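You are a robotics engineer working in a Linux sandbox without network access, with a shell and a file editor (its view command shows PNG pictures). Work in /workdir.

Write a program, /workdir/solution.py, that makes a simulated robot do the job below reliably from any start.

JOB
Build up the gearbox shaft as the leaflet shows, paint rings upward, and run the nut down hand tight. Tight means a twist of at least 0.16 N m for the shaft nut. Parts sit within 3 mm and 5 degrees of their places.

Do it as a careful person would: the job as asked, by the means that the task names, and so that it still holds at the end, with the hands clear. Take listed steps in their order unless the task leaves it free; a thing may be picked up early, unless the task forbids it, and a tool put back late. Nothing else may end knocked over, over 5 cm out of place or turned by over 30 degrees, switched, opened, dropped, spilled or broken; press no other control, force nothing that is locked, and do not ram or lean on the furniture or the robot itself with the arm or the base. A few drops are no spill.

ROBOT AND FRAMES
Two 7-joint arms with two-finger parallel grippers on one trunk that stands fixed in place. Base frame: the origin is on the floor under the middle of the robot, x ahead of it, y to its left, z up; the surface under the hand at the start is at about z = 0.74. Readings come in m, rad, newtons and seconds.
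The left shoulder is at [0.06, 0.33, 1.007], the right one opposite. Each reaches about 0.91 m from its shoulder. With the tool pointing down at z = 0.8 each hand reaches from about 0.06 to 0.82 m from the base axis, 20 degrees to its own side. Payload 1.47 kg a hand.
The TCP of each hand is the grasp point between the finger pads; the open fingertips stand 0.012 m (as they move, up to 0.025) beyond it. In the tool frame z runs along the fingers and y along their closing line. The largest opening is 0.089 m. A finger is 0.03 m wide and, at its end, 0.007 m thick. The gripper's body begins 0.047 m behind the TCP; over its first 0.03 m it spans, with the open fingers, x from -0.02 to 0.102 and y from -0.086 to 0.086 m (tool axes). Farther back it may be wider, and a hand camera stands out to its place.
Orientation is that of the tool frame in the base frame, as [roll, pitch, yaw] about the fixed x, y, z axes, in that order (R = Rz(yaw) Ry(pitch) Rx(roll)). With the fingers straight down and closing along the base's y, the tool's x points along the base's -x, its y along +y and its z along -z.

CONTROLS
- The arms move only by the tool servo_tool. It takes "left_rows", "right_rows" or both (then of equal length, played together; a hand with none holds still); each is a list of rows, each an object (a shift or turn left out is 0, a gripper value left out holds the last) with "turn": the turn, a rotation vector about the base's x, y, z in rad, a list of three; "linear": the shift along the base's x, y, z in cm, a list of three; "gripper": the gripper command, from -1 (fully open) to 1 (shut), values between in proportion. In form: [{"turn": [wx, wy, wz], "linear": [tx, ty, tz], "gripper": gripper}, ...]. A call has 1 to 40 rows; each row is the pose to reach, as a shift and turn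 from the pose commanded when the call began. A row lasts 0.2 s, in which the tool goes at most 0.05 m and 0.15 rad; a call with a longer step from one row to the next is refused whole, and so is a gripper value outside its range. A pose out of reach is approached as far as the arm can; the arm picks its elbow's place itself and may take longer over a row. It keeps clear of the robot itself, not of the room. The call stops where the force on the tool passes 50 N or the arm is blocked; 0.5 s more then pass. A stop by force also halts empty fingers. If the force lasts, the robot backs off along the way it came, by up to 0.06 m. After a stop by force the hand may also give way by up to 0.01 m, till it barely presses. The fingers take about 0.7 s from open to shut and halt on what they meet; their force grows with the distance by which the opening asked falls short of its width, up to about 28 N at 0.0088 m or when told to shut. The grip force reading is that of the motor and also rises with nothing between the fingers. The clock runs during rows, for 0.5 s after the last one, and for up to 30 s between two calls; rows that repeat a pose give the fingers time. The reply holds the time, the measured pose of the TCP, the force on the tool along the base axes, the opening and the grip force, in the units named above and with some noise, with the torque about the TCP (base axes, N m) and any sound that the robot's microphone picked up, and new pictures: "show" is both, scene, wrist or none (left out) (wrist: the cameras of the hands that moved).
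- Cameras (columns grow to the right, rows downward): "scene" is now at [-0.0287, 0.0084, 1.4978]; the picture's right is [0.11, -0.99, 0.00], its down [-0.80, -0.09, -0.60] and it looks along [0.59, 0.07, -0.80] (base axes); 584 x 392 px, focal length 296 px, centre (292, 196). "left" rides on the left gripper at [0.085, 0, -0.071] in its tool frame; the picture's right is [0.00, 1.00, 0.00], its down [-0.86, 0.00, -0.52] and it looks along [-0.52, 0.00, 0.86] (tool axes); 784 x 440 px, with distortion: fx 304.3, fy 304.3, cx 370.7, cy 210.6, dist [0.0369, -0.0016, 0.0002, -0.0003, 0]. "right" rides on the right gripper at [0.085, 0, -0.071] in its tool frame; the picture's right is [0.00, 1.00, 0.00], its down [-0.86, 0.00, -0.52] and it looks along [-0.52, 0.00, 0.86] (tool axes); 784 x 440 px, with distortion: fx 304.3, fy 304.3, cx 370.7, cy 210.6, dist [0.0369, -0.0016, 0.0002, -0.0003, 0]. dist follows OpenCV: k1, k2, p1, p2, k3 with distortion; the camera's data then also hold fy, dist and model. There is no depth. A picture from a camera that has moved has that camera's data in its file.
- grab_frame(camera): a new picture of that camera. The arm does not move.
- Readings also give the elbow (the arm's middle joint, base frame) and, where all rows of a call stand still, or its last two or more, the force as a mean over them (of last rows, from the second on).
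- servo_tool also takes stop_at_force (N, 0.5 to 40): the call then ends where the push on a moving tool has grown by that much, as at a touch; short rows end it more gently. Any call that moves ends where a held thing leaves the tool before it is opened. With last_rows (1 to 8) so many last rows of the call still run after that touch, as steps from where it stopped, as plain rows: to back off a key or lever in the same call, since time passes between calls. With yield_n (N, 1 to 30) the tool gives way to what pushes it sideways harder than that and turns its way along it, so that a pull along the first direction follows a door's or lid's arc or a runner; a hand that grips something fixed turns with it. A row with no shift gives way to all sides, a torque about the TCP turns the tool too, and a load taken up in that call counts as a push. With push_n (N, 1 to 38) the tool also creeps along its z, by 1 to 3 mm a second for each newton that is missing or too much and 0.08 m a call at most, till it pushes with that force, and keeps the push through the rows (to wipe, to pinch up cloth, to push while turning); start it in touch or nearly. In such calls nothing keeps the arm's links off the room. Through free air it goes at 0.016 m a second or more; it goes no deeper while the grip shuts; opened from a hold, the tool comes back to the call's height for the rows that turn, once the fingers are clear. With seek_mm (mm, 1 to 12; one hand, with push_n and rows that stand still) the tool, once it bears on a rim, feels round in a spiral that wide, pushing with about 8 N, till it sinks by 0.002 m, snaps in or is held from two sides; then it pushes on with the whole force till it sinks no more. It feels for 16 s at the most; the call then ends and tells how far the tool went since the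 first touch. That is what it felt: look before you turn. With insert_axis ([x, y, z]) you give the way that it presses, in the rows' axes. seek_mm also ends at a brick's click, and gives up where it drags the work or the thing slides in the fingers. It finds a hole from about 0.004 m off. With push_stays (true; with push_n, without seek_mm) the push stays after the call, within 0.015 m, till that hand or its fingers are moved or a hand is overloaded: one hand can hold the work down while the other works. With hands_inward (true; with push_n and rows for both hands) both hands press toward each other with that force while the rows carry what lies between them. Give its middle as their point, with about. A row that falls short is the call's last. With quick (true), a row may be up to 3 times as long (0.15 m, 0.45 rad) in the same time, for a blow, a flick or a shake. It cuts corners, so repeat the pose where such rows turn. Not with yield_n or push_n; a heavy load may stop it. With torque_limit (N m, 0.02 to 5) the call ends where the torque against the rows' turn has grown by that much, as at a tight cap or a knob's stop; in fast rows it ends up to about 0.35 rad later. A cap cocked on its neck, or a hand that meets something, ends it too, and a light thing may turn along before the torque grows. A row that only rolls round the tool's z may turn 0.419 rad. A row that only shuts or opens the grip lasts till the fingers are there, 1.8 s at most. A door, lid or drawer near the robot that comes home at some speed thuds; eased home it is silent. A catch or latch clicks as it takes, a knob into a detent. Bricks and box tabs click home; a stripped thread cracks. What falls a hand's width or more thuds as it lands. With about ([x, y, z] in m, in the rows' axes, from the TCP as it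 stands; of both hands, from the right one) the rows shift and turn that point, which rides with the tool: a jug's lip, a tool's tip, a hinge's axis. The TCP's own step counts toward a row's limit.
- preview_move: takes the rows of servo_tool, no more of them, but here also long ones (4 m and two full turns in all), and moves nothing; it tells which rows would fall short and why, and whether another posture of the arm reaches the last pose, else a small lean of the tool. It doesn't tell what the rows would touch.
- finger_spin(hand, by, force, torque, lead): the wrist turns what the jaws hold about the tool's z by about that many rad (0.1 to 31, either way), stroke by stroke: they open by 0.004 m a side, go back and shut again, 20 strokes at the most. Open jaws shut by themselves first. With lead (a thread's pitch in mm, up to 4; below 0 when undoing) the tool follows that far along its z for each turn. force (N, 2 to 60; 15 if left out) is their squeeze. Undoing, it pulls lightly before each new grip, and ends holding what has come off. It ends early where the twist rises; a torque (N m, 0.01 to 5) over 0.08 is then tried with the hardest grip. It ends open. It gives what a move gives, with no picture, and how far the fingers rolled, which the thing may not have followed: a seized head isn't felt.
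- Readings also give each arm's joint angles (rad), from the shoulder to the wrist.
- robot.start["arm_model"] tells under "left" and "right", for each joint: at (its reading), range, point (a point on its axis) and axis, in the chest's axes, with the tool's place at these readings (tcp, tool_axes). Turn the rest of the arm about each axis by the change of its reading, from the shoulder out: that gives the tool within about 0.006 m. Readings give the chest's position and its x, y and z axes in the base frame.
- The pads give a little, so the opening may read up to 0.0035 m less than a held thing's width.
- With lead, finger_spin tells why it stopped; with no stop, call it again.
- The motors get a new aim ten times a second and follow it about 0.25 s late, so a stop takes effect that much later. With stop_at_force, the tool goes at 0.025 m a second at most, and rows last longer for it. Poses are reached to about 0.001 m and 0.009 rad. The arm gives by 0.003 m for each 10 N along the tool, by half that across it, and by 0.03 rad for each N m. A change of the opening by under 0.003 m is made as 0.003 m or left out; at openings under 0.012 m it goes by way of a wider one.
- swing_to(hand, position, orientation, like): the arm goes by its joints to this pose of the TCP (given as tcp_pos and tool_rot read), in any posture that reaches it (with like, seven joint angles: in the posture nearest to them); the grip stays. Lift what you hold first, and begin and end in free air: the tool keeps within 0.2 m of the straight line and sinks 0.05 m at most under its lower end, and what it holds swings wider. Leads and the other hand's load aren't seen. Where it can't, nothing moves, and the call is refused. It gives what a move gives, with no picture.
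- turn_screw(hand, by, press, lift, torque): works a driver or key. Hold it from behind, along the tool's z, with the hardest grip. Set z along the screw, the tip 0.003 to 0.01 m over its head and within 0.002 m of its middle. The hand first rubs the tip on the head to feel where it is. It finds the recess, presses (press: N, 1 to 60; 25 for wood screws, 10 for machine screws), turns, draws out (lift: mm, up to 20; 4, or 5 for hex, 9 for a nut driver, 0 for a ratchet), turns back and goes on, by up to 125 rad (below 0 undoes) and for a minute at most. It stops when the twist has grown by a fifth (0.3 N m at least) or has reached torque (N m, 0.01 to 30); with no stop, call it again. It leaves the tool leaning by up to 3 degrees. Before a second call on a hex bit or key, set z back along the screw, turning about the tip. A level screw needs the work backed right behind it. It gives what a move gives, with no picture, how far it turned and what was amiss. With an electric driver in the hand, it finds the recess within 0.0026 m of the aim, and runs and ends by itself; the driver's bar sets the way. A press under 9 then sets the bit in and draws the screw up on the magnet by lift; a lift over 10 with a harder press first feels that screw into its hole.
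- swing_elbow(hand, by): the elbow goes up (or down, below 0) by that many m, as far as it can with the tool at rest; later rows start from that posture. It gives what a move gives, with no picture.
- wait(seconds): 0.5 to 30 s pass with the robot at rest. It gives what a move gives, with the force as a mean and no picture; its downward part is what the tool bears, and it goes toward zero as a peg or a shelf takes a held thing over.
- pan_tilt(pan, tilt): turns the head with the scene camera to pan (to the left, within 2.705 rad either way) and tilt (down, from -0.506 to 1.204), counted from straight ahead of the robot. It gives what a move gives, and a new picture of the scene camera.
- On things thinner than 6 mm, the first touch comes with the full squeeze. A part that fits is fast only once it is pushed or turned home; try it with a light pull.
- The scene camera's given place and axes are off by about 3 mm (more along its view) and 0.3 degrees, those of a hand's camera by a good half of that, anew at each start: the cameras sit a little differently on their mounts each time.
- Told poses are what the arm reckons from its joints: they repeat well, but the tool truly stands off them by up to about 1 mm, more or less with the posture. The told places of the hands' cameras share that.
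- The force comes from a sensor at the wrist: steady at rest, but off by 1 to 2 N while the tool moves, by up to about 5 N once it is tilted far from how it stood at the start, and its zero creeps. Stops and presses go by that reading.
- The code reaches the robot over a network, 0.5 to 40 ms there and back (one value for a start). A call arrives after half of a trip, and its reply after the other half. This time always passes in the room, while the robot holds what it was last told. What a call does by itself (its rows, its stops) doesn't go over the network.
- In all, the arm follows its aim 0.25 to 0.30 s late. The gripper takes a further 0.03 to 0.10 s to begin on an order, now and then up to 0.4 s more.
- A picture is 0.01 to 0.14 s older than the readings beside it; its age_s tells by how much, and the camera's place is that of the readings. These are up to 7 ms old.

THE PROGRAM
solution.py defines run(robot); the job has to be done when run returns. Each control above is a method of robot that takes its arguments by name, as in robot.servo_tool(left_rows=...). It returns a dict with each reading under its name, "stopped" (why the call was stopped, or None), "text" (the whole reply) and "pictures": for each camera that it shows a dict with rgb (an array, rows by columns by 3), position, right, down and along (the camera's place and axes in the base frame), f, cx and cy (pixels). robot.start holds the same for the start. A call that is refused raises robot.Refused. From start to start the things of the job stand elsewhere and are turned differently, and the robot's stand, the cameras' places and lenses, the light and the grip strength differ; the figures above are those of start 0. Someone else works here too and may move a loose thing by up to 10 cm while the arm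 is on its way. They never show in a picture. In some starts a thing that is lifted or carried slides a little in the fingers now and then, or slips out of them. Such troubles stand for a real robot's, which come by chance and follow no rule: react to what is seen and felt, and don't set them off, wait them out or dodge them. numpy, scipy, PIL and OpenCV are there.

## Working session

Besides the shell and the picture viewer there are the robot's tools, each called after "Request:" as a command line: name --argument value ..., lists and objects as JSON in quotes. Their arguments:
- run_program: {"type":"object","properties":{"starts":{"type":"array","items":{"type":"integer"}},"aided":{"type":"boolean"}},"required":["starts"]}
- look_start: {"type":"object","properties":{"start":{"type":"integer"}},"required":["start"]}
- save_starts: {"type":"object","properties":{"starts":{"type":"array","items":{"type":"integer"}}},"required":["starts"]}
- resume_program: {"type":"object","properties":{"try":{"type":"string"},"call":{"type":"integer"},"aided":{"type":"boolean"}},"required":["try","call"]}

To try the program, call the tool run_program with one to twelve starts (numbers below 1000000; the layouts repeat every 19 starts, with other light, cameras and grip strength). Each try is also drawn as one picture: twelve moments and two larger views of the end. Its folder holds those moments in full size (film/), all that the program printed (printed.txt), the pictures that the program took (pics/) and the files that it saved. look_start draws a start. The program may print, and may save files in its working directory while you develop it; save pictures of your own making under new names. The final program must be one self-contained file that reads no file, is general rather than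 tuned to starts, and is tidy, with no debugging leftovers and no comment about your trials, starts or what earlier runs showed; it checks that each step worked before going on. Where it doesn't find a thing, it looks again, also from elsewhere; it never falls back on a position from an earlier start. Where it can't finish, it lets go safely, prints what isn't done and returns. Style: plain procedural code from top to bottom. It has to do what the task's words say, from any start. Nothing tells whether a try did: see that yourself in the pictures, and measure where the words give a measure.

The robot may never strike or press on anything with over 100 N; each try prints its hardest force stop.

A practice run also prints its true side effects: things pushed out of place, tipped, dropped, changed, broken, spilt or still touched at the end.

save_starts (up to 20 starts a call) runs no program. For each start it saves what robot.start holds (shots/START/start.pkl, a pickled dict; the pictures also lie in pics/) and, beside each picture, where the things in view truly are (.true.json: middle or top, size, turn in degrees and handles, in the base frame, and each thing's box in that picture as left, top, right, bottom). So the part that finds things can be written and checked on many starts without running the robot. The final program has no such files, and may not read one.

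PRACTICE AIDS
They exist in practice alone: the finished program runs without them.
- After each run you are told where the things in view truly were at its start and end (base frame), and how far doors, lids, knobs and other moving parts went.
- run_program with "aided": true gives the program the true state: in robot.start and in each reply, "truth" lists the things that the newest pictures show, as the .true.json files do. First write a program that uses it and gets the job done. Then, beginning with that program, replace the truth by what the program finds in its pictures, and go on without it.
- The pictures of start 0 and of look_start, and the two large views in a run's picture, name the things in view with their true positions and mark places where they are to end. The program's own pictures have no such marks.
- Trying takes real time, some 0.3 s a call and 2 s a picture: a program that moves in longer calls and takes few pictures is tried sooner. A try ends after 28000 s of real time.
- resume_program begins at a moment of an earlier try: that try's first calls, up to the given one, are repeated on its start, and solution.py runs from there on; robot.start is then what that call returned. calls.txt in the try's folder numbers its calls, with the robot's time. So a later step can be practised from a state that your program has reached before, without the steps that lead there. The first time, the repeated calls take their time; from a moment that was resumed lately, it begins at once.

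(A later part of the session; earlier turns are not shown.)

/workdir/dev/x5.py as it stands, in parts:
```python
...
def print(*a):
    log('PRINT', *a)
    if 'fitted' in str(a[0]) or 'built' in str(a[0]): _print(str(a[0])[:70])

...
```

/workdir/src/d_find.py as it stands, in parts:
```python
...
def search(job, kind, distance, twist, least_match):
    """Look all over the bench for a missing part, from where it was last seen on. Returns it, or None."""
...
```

Request:
run_program --starts '[101,102,103,104,105,106]'

```text
start 101: the program ran to its end; ended at 1219 s after 536 calls; force stops 0; side effects: none; picture: runs/034_start101/film.png
truly, at the start (base frame, m): thrust washer middle [0.461, 0.073, 0.754], turned -77.0 degrees; needle bearing middle [0.684, -0.384, 0.754], turned -73.0 degrees; red-ringed gear middle [0.53, 0.185, 0.754], turned 0.0 degrees; brass synchro ring middle [0.512, -0.398, 0.744], turned -52.0 degrees; synchro hub middle [0.707, 0.008, 0.746], turned -105.0 degrees; shift sleeve middle [0.805, -0.367, 0.752], turned -35.0 degrees; brass synchro ring middle [0.453, 0.298, 0.744], turned 156.0 degrees; needle bearing middle [0.453, -0.021, 0.754], turned 79.0 degrees; yellow-ringed gear middle [0.692, -0.23, 0.754], turned -118.0 degrees; thrust washer middle [0.485, -0.187, 0.754], turned -76.0 degrees; green-ringed gear middle [0.788, 0.25, 0.749], turned 73.0 degrees; spacer tube middle [0.411, -0.189, 0.748], turned 148.0 degrees; blue-ringed gear middle [0.679, 0.107, 0.749], turned 64.0 degrees; ball bearing middle [0.586, 0.362, 0.747], turned 83.0 degrees; white-ringed gear middle [0.43, 0.187, 0.749], turned 122.0 degrees; dark lock washer middle [0.444, -0.284, 0.754], turned -80.0 degrees
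truly, at the end (base frame, m): red-ringed gear middle [0.584, -0.05, 0.804], turned -38.0 degrees; shift sleeve middle [0.585, -0.049, 0.822], turned -5.0 degrees; yellow-ringed gear middle [0.585, -0.05, 0.844], turned -157.0 degrees; green-ringed gear middle [0.585, -0.05, 0.871], turned 45.0 degrees; blue-ringed gear middle [0.585, -0.05, 0.906], turned 36.0 degrees; ball bearing middle [0.585, -0.05, 0.923], turned 36.0 degrees; white-ringed gear middle [0.585, -0.05, 0.939], turned 99.0 degrees; shaft nut middle [0.585, -0.05, 0.961], turned 138.0 degrees
the shaft is built up and its nut is tight

start 102: the program ran to its end; ended at 1490 s after 631 calls; force stops 0; side effects: none; picture: runs/034_start102/film.png
truly, at the start (base frame, m): thrust washer middle [0.468, 0.156, 0.754], turned -115.0 degrees; needle bearing middle [0.612, -0.419, 0.754], turned -25.0 degrees; red-ringed gear middle [0.565, 0.141, 0.754], turned 175.0 degrees; brass synchro ring middle [0.518, -0.417, 0.744], turned 44.0 degrees; synchro hub middle [0.704, 0.034, 0.746], turned 99.0 degrees; shift sleeve middle [0.697, -0.139, 0.752], turned 150.0 degrees; brass synchro ring middle [0.675, 0.345, 0.744], turned -96.0 degrees; needle bearing middle [0.68, 0.152, 0.754], turned -88.0 degrees; yellow-ringed gear middle [0.579, -0.307, 0.754], turned -59.0 degrees; thrust washer middle [0.48, -0.133, 0.754], turned -62.0 degrees; green-ringed gear middle [0.524, 0.276, 0.749], turned -15.0 degrees; spacer tube middle [0.393, -0.334, 0.748], turned 148.0 degrees; blue-ringed gear middle [0.603, -0.161, 0.749], turned 170.0 degrees; ball bearing middle [0.461, 0.058, 0.747], turned 97.0 degrees; white-ringed gear middle [0.42, -0.02, 0.749], turned 96.0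 degrees; dark lock washer middle [0.433, -0.245, 0.754], turned -96.0 degrees
truly, at the end (base frame, m): red-ringed gear middle [0.585, 0.0, 0.804], turned -17.0 degrees; shift sleeve middle [0.585, 0.0, 0.822], turned 174.0 degrees; yellow-ringed gear middle [0.585, 0.0, 0.844], turned -16.0 degrees; green-ringed gear middle [0.585, 0.0, 0.871], turned -48.0 degrees; blue-ringed gear middle [0.585, 0.0, 0.906], turned -147.0 degrees; ball bearing middle [0.585, 0.0, 0.923], turned 83.0 degrees; white-ringed gear middle [0.585, 0.0, 0.939], turned 100.0 degrees; shaft nut middle [0.585, 0.0, 0.961], turned 58.0 degrees
the fingers missed the needle bearing
the red gear slipped out of the fingers
the shaft nut may have moved
the shaft is built up and its nut is tight

start 103: the program ran to its end; ended at 1582 s after 681 calls; force stops 0; side effects: none; picture: runs/034_start103/film.png
truly, at the start (base frame, m): thrust washer middle [0.53, 0.1, 0.754], turned -83.0 degrees; needle bearing middle [0.788, 0.046, 0.754], turned 76.0 degrees; red-ringed gear middle [0.575, 0.235, 0.754], turned -85.0 degrees; brass synchro ring middle [0.618, -0.477, 0.744], turned 80.0 degrees; synchro hub middle [0.769, -0.036, 0.746], turned 6.0 degrees; shift sleeve middle [0.506, -0.102, 0.752], turned -120.0 degrees; brass synchro ring middle [0.479, 0.322, 0.744], turned 113.0 degrees; needle bearing middle [0.648, 0.105, 0.754], turned -21.0 degrees; yellow-ringed gear middle [0.617, -0.305, 0.754], turned -28.0 degrees; thrust washer middle [0.599, -0.202, 0.754], turned -64.0 degrees; green-ringed gear middle [0.762, 0.128, 0.749], turned 60.0 degrees; spacer tube middle [0.502, -0.46, 0.748], turned 8.0 degrees; blue-ringed gear middle [0.724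, -0.208, 0.749], turned -3.0 degrees; ball bearing middle [0.721, 0.254, 0.747], turned 71.0 degrees; white-ringed gear middle [0.455, 0.222, 0.749], turned -15.0 degrees; dark lock washer middle [0.464, -0.224, 0.754], turned -113.0 degrees
truly, at the end (base frame, m): red-ringed gear middle [0.635, -0.05, 0.804], turned -130.0 degrees; shift sleeve middle [0.635, -0.05, 0.822], turned -112.0 degrees; yellow-ringed gear middle [0.635, -0.05, 0.844], turned 12.0 degrees; green-ringed gear middle [0.635, -0.05, 0.871], turned 36.0 degrees; blue-ringed gear middle [0.635, -0.05, 0.906], turned 17.0 degrees; ball bearing middle [0.635, -0.05, 0.923], turned 37.0 degrees; white-ringed gear middle [0.635, -0.05, 0.939], turned -40.0 degrees; shaft nut middle [0.635, -0.05, 0.961], turned 116.0 degrees
the fingers missed the needle bearing
the fingers missed the needle bearing
the needle bearing slipped out of the fingers
the needle bearing had to be laid down anew
the blue gear slipped out of the fingers
the shaft is built up and its nut is tight

start 104: the program ran to its end; ended at 1470 s after 635 calls; force stops 0; side effects: none; picture: runs/034_start104/film.png
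truly, at the start (base frame, m): thrust washer middle [0.462, 0.25, 0.754], turned -96.0 degrees; needle bearing middle [0.712, 0.212, 0.754], turned -58.0 degrees; red-ringed gear middle [0.71, 0.374, 0.754], turned 104.0 degrees; brass synchro ring middle [0.418, -0.289, 0.744], turned 171.0 degrees; synchro hub middle [0.703, 0.052, 0.746], turned -34.0 degrees; shift sleeve middle [0.511, -0.315, 0.752], turned 10.0 degrees; brass synchro ring middle [0.602, 0.495, 0.744], turned 58.0 degrees; needle bearing middle [0.464, 0.052, 0.754], turned -10.0 degrees; yellow-ringed gear middle [0.703, -0.116, 0.754], turned 118.0 degrees; thrust washer middle [0.558, -0.074, 0.754], turned -60.0 degrees; green-ringed gear middle [0.526, 0.341, 0.749], turned -104.0 degrees; spacer tube middle [0.435, -0.116, 0.748], turned 17.0 degrees; blue-ringed gear middle [0.693, -0.255, 0.749], turned -106.0 degrees; ball bearing middle [0.599, 0.187, 0.747], turned -139.0 degrees; white-ringed gear middle [0.389, 0.158, 0.749], turned -15.0 degrees; dark lock washer middle [0.435, -0.208, 0.754], turned -92.0 degrees
truly, at the end (base frame, m): thrust washer middle [0.585, 0.05, 0.788], turned -115.0 degrees; red-ringed gear middle [0.585, 0.05, 0.804], turned 64.0 degrees; brass synchro ring middle [0.585, 0.051, 0.834], turned -154.0 degrees; shift sleeve middle [0.585, 0.051, 0.822], turned 98.0 degrees; yellow-ringed gear middle [0.585, 0.05, 0.844], turned 121.0 degrees; thrust washer middle [0.585, 0.05, 0.86], turned -47.0 degrees; green-ringed gear middle [0.585, 0.05, 0.871], turned 166.0 degrees; blue-ringed gear middle [0.585, 0.05, 0.906], turned -58.0 degrees; ball bearing middle [0.586, 0.05, 0.923], turned -147.0 degrees; white-ringed gear middle [0.585, 0.05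, 0.94], turned -24.0 degrees; shaft nut middle [0.585, 0.05, 0.961], turned 6.0 degrees
the fingers missed the yellow gear
the fingers missed the yellow gear
the shaft nut may have moved
the shaft is built up and its nut is tight

start 105: the program ran to its end; ended at 1386 s after 613 calls; force stops 0; side effects: none; picture: runs/034_start105/film.png
truly, at the start (base frame, m): thrust washer middle [0.417, 0.26, 0.754], turned -88.0 degrees; needle bearing middle [0.695, 0.044, 0.754], turned -92.0 degrees; red-ringed gear middle [0.638, 0.482, 0.754], turned -20.0 degrees; brass synchro ring middle [0.57, -0.3, 0.744], turned -74.0 degrees; synchro hub middle [0.785, 0.436, 0.746], turned 110.0 degrees; shift sleeve middle [0.606, -0.188, 0.752], turned -161.0 degrees; brass synchro ring middle [0.535, 0.549, 0.744], turned 77.0 degrees; needle bearing middle [0.49, 0.418, 0.754], turned 90.0 degrees; yellow-ringed gear middle [0.706, -0.063, 0.754], turned -100.0 degrees; thrust washer middle [0.453, -0.04, 0.754], turned -87.0 degrees; green-ringed gear middle [0.709, 0.184, 0.749], turned 77.0 degrees; spacer tube middle [0.467, -0.285, 0.748], turned -60.0 degrees; blue-ringed gear middle [0.552, -0.052, 0.749], turned -172.0 degrees; ball bearing middle [0.502, 0.35, 0.747], turned -94.0 degrees; white-ringed gear middle [0.455, 0.142, 0.749], turned 58.0 degrees; dark lock washer middle [0.491, -0.146, 0.754], turned -82.0 degrees
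truly, at the end (base frame, m): thrust washer middle [0.585, 0.1, 0.86], turned -113.0 degrees; red-ringed gear middle [0.584, 0.1, 0.804], turned -66.0 degrees; brass synchro ring middle [0.585, 0.1, 0.834], turned -25.0 degrees; shift sleeve middle [0.585, 0.1, 0.822], turned -50.0 degrees; yellow-ringed gear middle [0.585, 0.1, 0.844], turned -63.0 degrees; green-ringed gear middle [0.585, 0.1, 0.871], turned 130.0 degrees; blue-ringed gear middle [0.585, 0.1, 0.906], turned 163.0 degrees; ball bearing middle [0.585, 0.1, 0.923], turned -171.0 degrees; white-ringed gear middle [0.585, 0.1, 0.939], turned 52.0 degrees; dark lock washer middle [0.585, 0.1, 0.951], turned -52.0 degrees; shaft nut middle [0.585, 0.1, 0.961], turned -54.0 degrees
the ball bearing slipped out of the fingers
the shaft is built up and its nut is tight

start 106: the program ran to its end; ended at 1576 s after 721 calls; force stops 0; side effects: none; picture: runs/034_start106/film.png
truly, at the start (base frame, m): thrust washer middle [0.394, 0.169, 0.754], turned -88.0 degrees; needle bearing middle [0.685, -0.061, 0.754], turned -133.0 degrees; red-ringed gear middle [0.4, 0.412, 0.754], turned 52.0 degrees; brass synchro ring middle [0.343, -0.24, 0.744], turned 90.0 degrees; synchro hub middle [0.672, 0.053, 0.746], turned -95.0 degrees; shift sleeve middle [0.698, -0.399, 0.752], turned 155.0 degrees; brass synchro ring middle [0.556, 0.452, 0.744], turned 99.0 degrees; needle bearing middle [0.577, 0.356, 0.754], turned 159.0 degrees; yellow-ringed gear middle [0.471, -0.378, 0.754], turned -77.0 degrees; thrust washer middle [0.44, -0.17, 0.754], turned -109.0 degrees; green-ringed gear middle [0.567, 0.244, 0.749], turned -5.0 degrees; spacer tube middle [0.371, -0.408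, 0.748], turned -159.0 degrees; blue-ringed gear middle [0.553, -0.201, 0.749], turned 168.0 degrees; ball bearing middle [0.468, 0.276, 0.747], turned 39.0 degrees; white-ringed gear middle [0.421, -0.053, 0.749], turned -180.0 degrees; dark lock washer middle [0.467, -0.255, 0.754], turned -78.0 degrees
truly, at the end (base frame, m): red-ringed gear middle [0.534, 0.0, 0.804], turned -4.0 degrees; shift sleeve middle [0.535, 0.0, 0.822], turned -149.0 degrees; yellow-ringed gear middle [0.535, 0.0, 0.844], turned -17.0 degrees; green-ringed gear middle [0.535, 0.0, 0.871], turned -41.0 degrees; blue-ringed gear middle [0.535, 0.0, 0.906], turned -136.0 degrees; ball bearing middle [0.535, 0.0, 0.923], turned -54.0 degrees; white-ringed gear middle [0.535, 0.001, 0.939], turned -174.0 degrees; shaft nut middle [0.535, 0.0, 0.961], turned 115.0 degrees
the yellow gear slipped out of the fingers
the yellow gear slipped out of the fingers
the ball bearing slipped out of the fingers
the ball bearing slipped out of the fingers
the ball bearing slipped out of the fingers
the shaft is built up and its nut is tight
```

```bash
cd /workdir; ls runs/034_start102 runs/034_start102/film | head -40; ls runs/034_start102/pics | wc -l; head -5 runs/034_start102/calls.txt | cut -c1-300
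```

```text
runs/034_start102:
calls.txt
film
film.png
pics
printed.txt
solution.py

runs/034_start102/film:
00_0s.png
01_49s.png
02_86s.png
03_150s.png
04_221s.png
05_358s.png
06_496s.png
07_724s.png
08_847s.png
09_1050s.png
10_1230s.png
11_1490s.png
138
1 3.6 s servo_tool
2 5.2 s swing_to
3 8.3 s servo_tool
4 10.0 s swing_to
5 11.2 s pan_tilt
```

View /workdir/runs/034_start106/film.png

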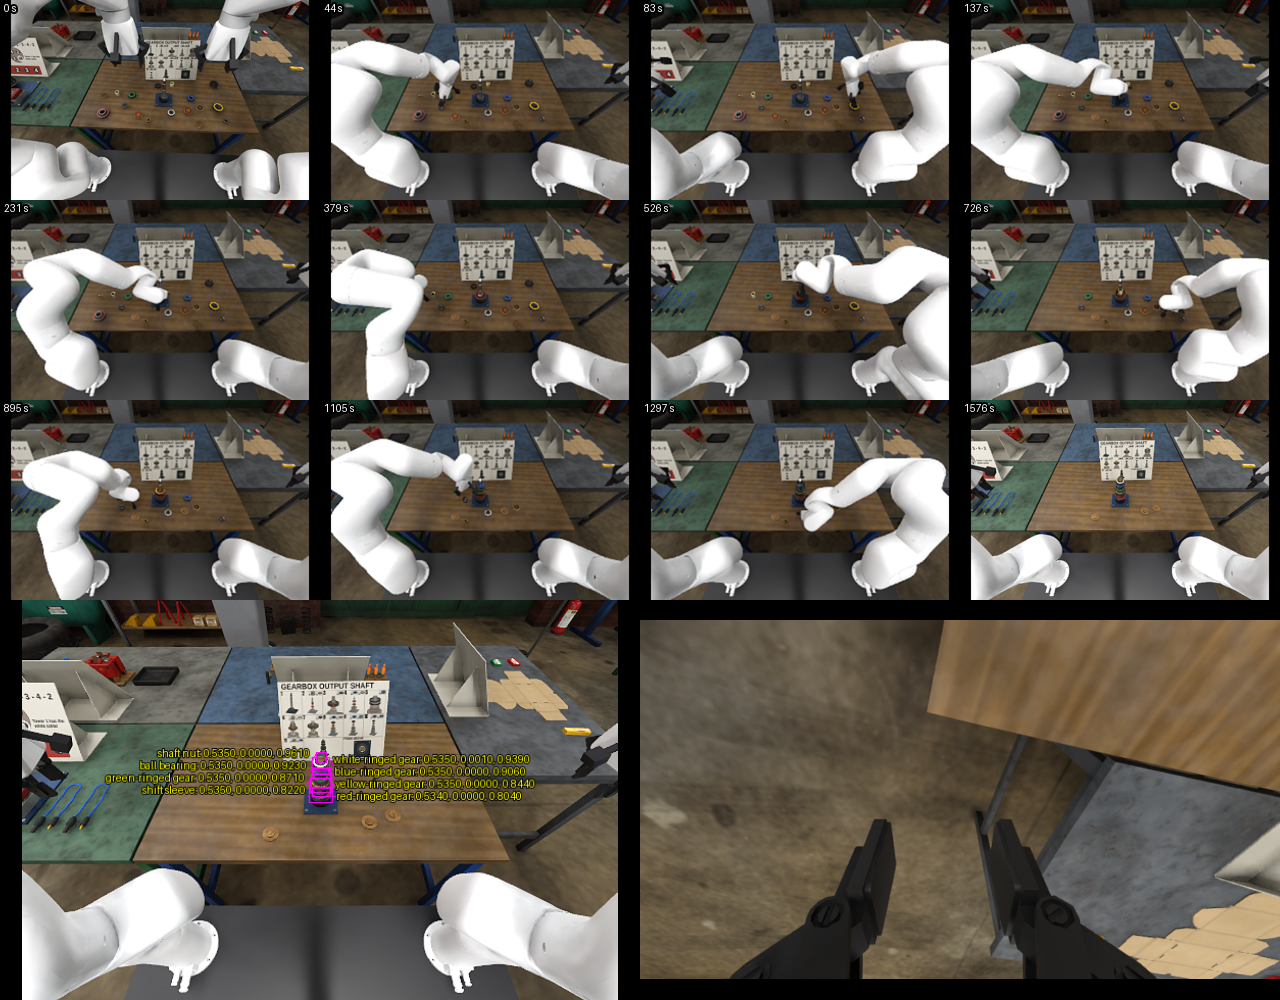

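```bash
cd /workdir && cat > dev/ends.py <<'EOF'
import sys,glob,numpy as np,cv2,os
tiles=[]
for d in sys.argv[1:]:
    f=sorted(glob.glob(d+'/film/*.png'))[-1]; im=cv2.imread(f)
    b,g,r=im.astype(float).transpose(2,0,1)+8
    m=cv2.blur(np.float32(b>1.25*r),(25,15))*cv2.blur(np.float32(r>1.15*b),(71,31))
    m[:150]=0;m[260:]=0;m[:,:200]=0;m[:,400:]=0
    y,x=np.unravel_index(m.argmax(),m.shape)
    t=cv2.resize(im[y-72:y+14,x-22:x+22],None,fx=6,fy=6,interpolation=cv2.INTER_CUBIC)
    t=(255*(t/255.)**0.7).astype(np.uint8)
    cv2.putText(t,d.split('start')[-1],(4,20),0,0.7,(0,0,255),2); tiles.append(t)
while len(tiles)%6: tiles.append(np.zeros_like(tiles[0]))
cv2.imwrite('v/ends.png',np.vstack([np.hstack(tiles[k:k+6]) for k in range(0,len(tiles),6)]))
EOF
python3 dev/ends.py runs/034_start10?
```

```text
(no output)
```

View /workdir/v/ends.png

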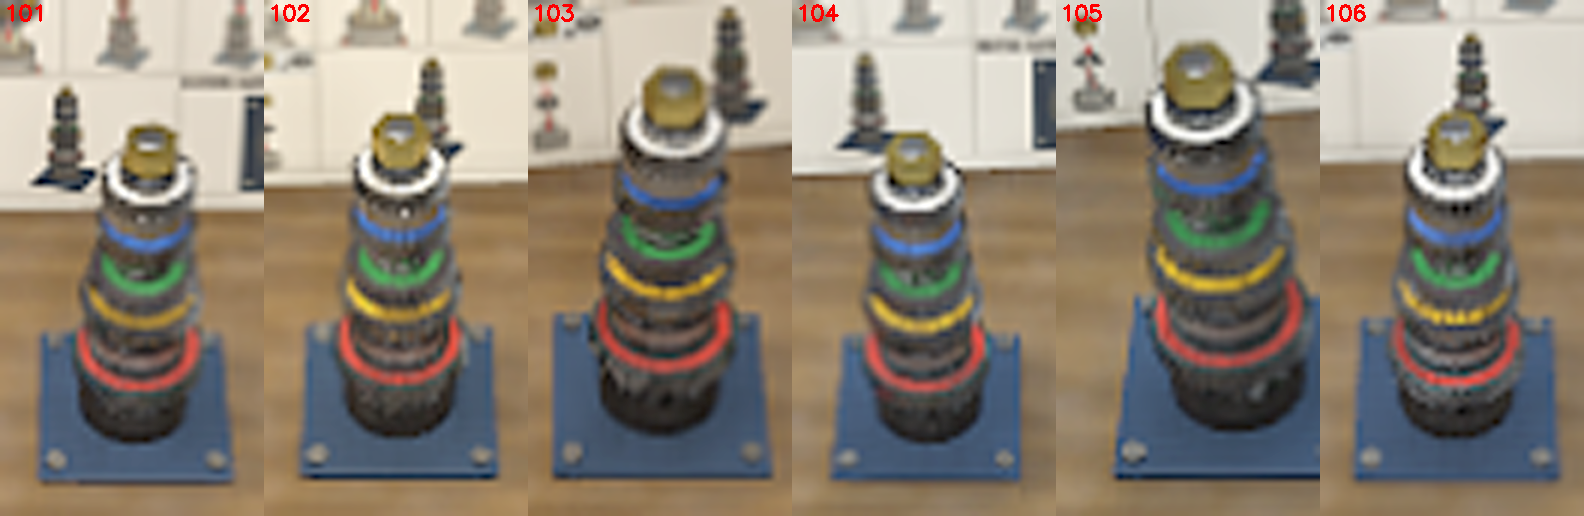

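```bash
cd /workdir && cat runs/034_start104/printed.txt | head; ls runs/034_start104/pics | grep png | tr '\n' ' '; echo; ls runs/034_start103/pics | grep png | tr '\n' ' '; echo; ls runs/034_start102/pics | grep png | tr '\n' ' '; echo; grep -h -B1 "PRINT the fingers missed" runs/*/log.txt | grep -v '^--' | paste - - | cut -c1-200 | tail -30
```

```text
the fingers missed the yellow gear
the fingers missed the yellow gear
the shaft nut may have moved
the shaft is built up and its nut is tight
000_left.png 000_right.png 000_scene.png 007_scene.png 010_left.png 014_left.png 017_left.png 021_left.png 024_left.png 028_left.png 031_left.png 035_left.png 039_left.png 045_right.png 048_right.png 052_right.png 055_right.png 059_right.png 062_right.png 066_right.png 069_right.png 073_right.png 081_left.png 084_left.png 116_left.png 120_left.png 146_left.png 150_left.png 179_left.png 186_right.png 192_left.png 195_left.png 201_right.png 204_right.png 210_left.png 213_left.png 216_left.png 219_left.png 251_left.png 257_left.png 283_right.png 286_right.png 310_right.png 313_right.png 348_left.png 352_left.png 378_right.png 384_left.png 394_right.png 397_right.png 403_right.png 419_right.png 422_right.png 425_right.png 456_right.png 459_right.png 485_left.png 488_left.png 514_right.png 517_right.png 540_right.png 543_right.png 569_left.png 572_left.png 604_left.png 607_left.png 632_right.png 635_right.png 653_right.png 657_right.png 663_right.png 666_right.png 669_right.png 
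000_left.png 000_right.png 000_scene.png 006_scene.png 009_left.png 013_left.png 017_left.png 020_left.png 024_left.png 030_left.png 033_left.png 037_left.png 040_left.png 047_right.png 050_right.png 054_right.png 057_right.png 061_right.png 064_right.png 068_right.png 071_right.png 075_right.png 082_left.png 085_left.png 121_left.png 124_left.png 137_left.png 140_left.png 144_left.png 156_left.png 160_left.png 163_left.png 198_left.png 202_left.png 230_left.png 233_left.png 260_right.png 268_right.png 298_right.png 301_right.png 328_right.png 331_right.png 363_left.png 366_left.png 379_left.png 382_left.png 389_left.png 394_left.png 416_left.png 422_left.png 428_left.png 457_right.png 460_right.png 488_right.png 491_right.png 518_left.png 521_left.png 547_right.png 550_right.png 572_right.png 575_right.png 588_right.png 591_right.png 594_right.png 598_right.png 628_left.png 631_left.png 668_left.png 671_left.png 694_right.png 697_right.png 716_left.png 721_right.png 
000_left.png 000_right.png 000_scene.png 006_scene.png 009_left.png 013_left.png 016_left.png 020_left.png 023_left.png 027_left.png 030_left.png 034_left.png 038_left.png 045_right.png 049_right.png 052_right.png 056_right.png 059_right.png 063_right.png 066_right.png 070_right.png 078_left.png 082_left.png 111_left.png 118_left.png 133_left.png 136_left.png 139_left.png 145_left.png 152_left.png 160_left.png 166_left.png 203_left.png 209_left.png 223_left.png 226_left.png 229_left.png 233_left.png 263_right.png 267_right.png 295_left.png 300_left.png 327_right.png 330_right.png 359_left.png 365_left.png 397_right.png 400_right.png 423_right.png 426_right.png 453_right.png 456_right.png 482_left.png 485_left.png 511_right.png 514_right.png 539_right.png 542_right.png 568_left.png 571_left.png 605_right.png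 608_right.png 629_right.png 632_right.png 651_left.png 655_left.png 661_left.png 664_left.png 667_left.png 
   gripped t 267.6 e [-0.95 -0.08  0.29] F [0.3, 0.3, -0.1] w 0.0312  	PRINT the fingers missed the shaft nut
   gripped t 282.6 e [-0.84 -0.    0.39] F [0.2, 0.7, -0.4] w 0.0312  	PRINT the fingers missed the shaft nut
   gripped t 297.8 e [-0.64  0.3  -0.11] F [0.4, 0.5, -0.3] w 0.0312  	PRINT the fingers missed the shaft nut
   gripped t 312.8 e [-0.9  -0.06  0.59] F [0.4, 0.3, -0.4] w 0.0312  	PRINT the fingers missed the shaft nut
   gripped t 327.7 e [-0.32  0.29  0.39] F [0.4, 0.3, -0.1] w 0.0312  	PRINT the fingers missed the shaft nut
   gripped t 235.5 e [-0.11 -0.48  0.39] F [-0.4, 0.2, -0.1] w 0.0312  	PRINT the fingers missed the shaft nut
   gripped t 248.3 e [ 0.27 -0.8   0.19] F [-0.1, 0.3, 0.0] w 0.0312  	PRINT the fingers missed the shaft nut
   gripped t 261.2 e [ 0.41 -0.86  0.39] F [-0.2, 0.3, 0.0] w 0.0312  	PRINT the fingers missed the shaft nut
   gripped t 274.0 e [ 0.62 -0.3  -0.01] F [-0.2, 0.1, 0.0] w 0.0312  	PRINT the fingers missed the shaft nut
   gripped t 287.2 e [ 0.28 -0.21  0.49] F [0.0, 0.4, 0.1] w 0.0312  	PRINT the fingers missed the shaft nut
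   gripped t 234.5 e [0.87 0.21 0.49] F [-0.2, -0.1, 0.6] w 0.0312  	PRINT the fingers missed the shaft nut
   gripped t 272.5 e [ 1.22 -0.53  0.09] F [-0.3, -0.1, 0.5] w 0.0312  	PRINT the fingers missed the shaft nut
   gripped t 309.2 e [ 0.82 -0.84  0.39] F [-0.4, 0.3, 0.7] w 0.0312  	PRINT the fingers missed the shaft nut
   gripped t 346.2 e [ 0.75  0.07 -0.01] F [-0.2, -0.1, 0.6] w 0.0312  	PRINT the fingers missed the shaft nut
   gripped t 383.4 e [ 1.35 -0.43  0.39] F [-0.6, 0.1, 0.7] w 0.0312  	PRINT the fingers missed the shaft nut
   gripped t 147.5 e [-0.56  0.3   0.12] F [1.7, 2.2, 0.0] w 0.0  	PRINT the fingers missed the needle bearing
   gripped t 620.7 e [ 0.15  0.62 -0.58] F [0.0, 0.3, 0.1] w 0.0279 j3 -0.037  	PRINT the fingers missed the needle bearing
   gripped t 667.1 e [-0.13  0.89  0.02] F [-0.2, 0.0, 0.1] w 0.0279 j3 -0.175  	PRINT the fingers missed the needle bearing
   gripped t 686.5 e [-0.12  0.37  0.12] F [-0.1, 0.0, 0.4] w 0.0279 j3 -0.223  	PRINT the fingers missed the needle bearing
   gripped t 875.5 e [-0.1  -0.23 -0.13] F [-0.2, -0.4, -1.0] w 0.0 j3 -1.103  	PRINT the fingers missed the ball bearing
   gripped t 174.6 e [-0.31 -0.51  0.72] F [-0.2, -0.4, -0.8] w 0.0 j3 -2.136  	PRINT the fingers missed the needle bearing
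   gripped t 2781.8 e [0.48 0.17 0.51] F [1.1, -1.0, 0.6] w 0.0 j3 -0.044  	PRINT the fingers missed the lock washer
   gripped t 2807.9 e [-0.35  0.08 -0.08] F [0.8, -0.9, 0.5] w 0.0 j3 0.009  	PRINT the fingers missed the lock washer
   gripped t 2839.3 e [ 0.11 -0.26 -0.72] F [1.1, -1.1, 0.5] w 0.0 j3 -0.393  	PRINT the fingers missed the lock washer
   gripped t 1824.1 e [-0.55  0.31 -0.02] F [-0.3, 0.5, 0.3] w 0.0 j3 -0.136  	PRINT the fingers missed the spacer tube
   gripped t 2787.8 e [-0.21  0.41  0.69] F [0.3, 0.8, 0.4] w 0.0 j3 -0.134  	PRINT the fingers missed the spacer tube
   gripped t 2857.0 e [-0.54 -0.12  0.52] F [0.0, 0.7, 0.3] w 0.0 j3 0.003  	PRINT the fingers missed the spacer tube
   gripped t 1435.0 e [ 0.32 -0.36  1.38] F [0.6, -1.1, 4.0] w 0.0 j3 0.29  	PRINT the fingers missed the green gear
   gripped t 2181.2 e [-0.9  -0.44  0.35] F [0.4, 0.4, -1.2] w 0.0 j3 0.66  	PRINT the fingers missed the green gear
   gripped t 1382.0 e [-0.05 -0.49  0.79] F [0.1, -0.1, 0.9] w 0.0 j3 0.227  	PRINT the fingers missed the synchro hub
```

```bash
cd /workdir && cat > /tmp/w.py <<'EOF'
import glob,re,collections,numpy as np
W=collections.defaultdict(list)
for f in sorted(glob.glob('runs/0[2-3]*/log.txt')):
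    k=None
    for l in open(f):
        if l.startswith('STEP'): k=re.sub(r' [\d.]+ t .*','',l[5:].strip())
        m=re.search(r'gripped t .* w ([\d.]+)',l)
        if m and k: W[k].append(float(m[1])*1000)
for k,v in W.items():
    if not k.startswith('upset'): print(k,len(v),np.percentile(v,[0,2,10,50,90,98,100]).round(1))
EOF
python3 /tmp/w.py
```

```text
thrust washer 73 [46.2 46.4 46.4 47.6 48.  48.1 72.4]
needle bearing 82 [ 0.  27.9 30.7 31.3 31.7 31.7 31.7]
red gear 100 [ 0.  26.9 33.8 79.9 82.7 83.  83. ]
synchro ring 63 [51.4 51.5 51.7 52.5 53.6 53.7 53.8]
synchro hub 41 [ 0.  41.3 51.7 53.  53.3 53.4 53.8]
shift sleeve 40 [61.9 61.9 62.4 63.5 64.  64.2 64.8]
yellow gear 62 [28.6 70.3 70.4 71.2 72.7 72.8 72.9]
green gear 32 [ 0.  38.1 61.6 63.  63.6 64.  64. ]
spacer tube 30 [ 0.   0.  26.9 30.7 30.9 33.8 34.4]
blue gear 25 [55.9 55.9 56.  57.1 57.7 57.7 57.7]
ball bearing 31 [ 0.  27.1 45.5 46.1 46.9 46.9 46.9]
white gear 24 [51.2 51.2 51.6 52.4 52.7 52.8 52.8]
lock washer 17 [ 0.   0.   0.  33.5 34.  34.1 34.1]
shaft nut 18 [26.6 26.6 26.8 26.9 31.2 31.3 31.3]
```

```bash
cd /workdir && cat > dev/mont.py <<'EOF'
import sys,cv2,numpy as np,glob
T=[]
for a in sys.argv[1:]:
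    d,ns=a.split(':')
    for n in ns.split(','):
        f=glob.glob(f'runs/{d}/pics/{int(n):03d}_*.png')[0]; im=cv2.imread(f)[:, 150:590]
        cv2.putText(im,d.split('start')[-1]+':'+n,(4,20),0,0.7,(0,0,255),2); T.append(cv2.resize(im,(380,380)))
while len(T)%4: T.append(np.zeros_like(T[0]))
cv2.imwrite('v/m.png',np.vstack([np.hstack(T[k:k+4]) for k in range(0,len(T),4)]))
EOF
python3 dev/mont.py 034_start104:378,384,394,397,403,419,422,425 034_start103:121,124,137,140,144,156,160,163; awk '{print}' runs/034_start104/calls.txt | sed -n '330,400p' | tr '\n' ';'
```

```text
330 668.9 s servo_tool;331 668.9 s grab_frame;332 669.5 s preview_move;333 675.3 s servo_tool;334 675.5 s preview_move;335 684.1 s servo_tool;336 684.1 s grab_frame;337 686.1 s servo_tool;338 689.3 s servo_tool;339 691.3 s servo_tool;340 693.3 s servo_tool;341 694.6 s servo_tool;342 694.7 s preview_move;343 703.3 s servo_tool;344 703.4 s preview_move;345 709.1 s servo_tool;346 709.1 s grab_frame;347 709.2 s preview_move;348 712.6 s servo_tool;349 712.6 s grab_frame;350 712.8 s preview_move;351 720.3 s servo_tool;352 729.0 s servo_tool;353 729.8 s servo_tool;354 729.8 s grab_frame;355 731.7 s preview_move;356 740.3 s servo_tool;357 743.9 s servo_tool;358 750.7 s servo_tool;359 752.6 s servo_tool;360 755.8 s servo_tool;361 758.6 s servo_tool;362 760.4 s servo_tool;363 762.0 s servo_tool;364 762.1 s preview_move;365 767.6 s servo_tool;366 769.3 s swing_to;367 769.3 s preview_move;368 774.9 s servo_tool;369 774.9 s grab_frame;370 775.0 s preview_move;371 780.4 s servo_tool;372 780.5 s grab_frame;373 780.5 s preview_move;374 783.9 s servo_tool;375 783.9 s grab_frame;376 785.9 s preview_move;377 794.5 s servo_tool;378 798.8 s servo_tool;379 803.8 s servo_tool;380 805.8 s servo_tool;381 809.0 s servo_tool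;382 810.8 s servo_tool;383 812.4 s servo_tool;384 812.5 s preview_move;385 816.1 s servo_tool;386 816.9 s servo_tool;387 820.5 s servo_tool;388 823.0 s servo_tool;389 826.1 s servo_tool;390 827.1 s servo_tool;391 829.8 s servo_tool;392 833.2 s servo_tool;393 834.2 s servo_tool;394 838.7 s servo_tool;395 843.2 s servo_tool;396 844.8 s servo_tool;397 846.0 s servo_tool;398 847.5 s servo_tool;399 847.5 s preview_move;400 853.5 s servo_tool;
```

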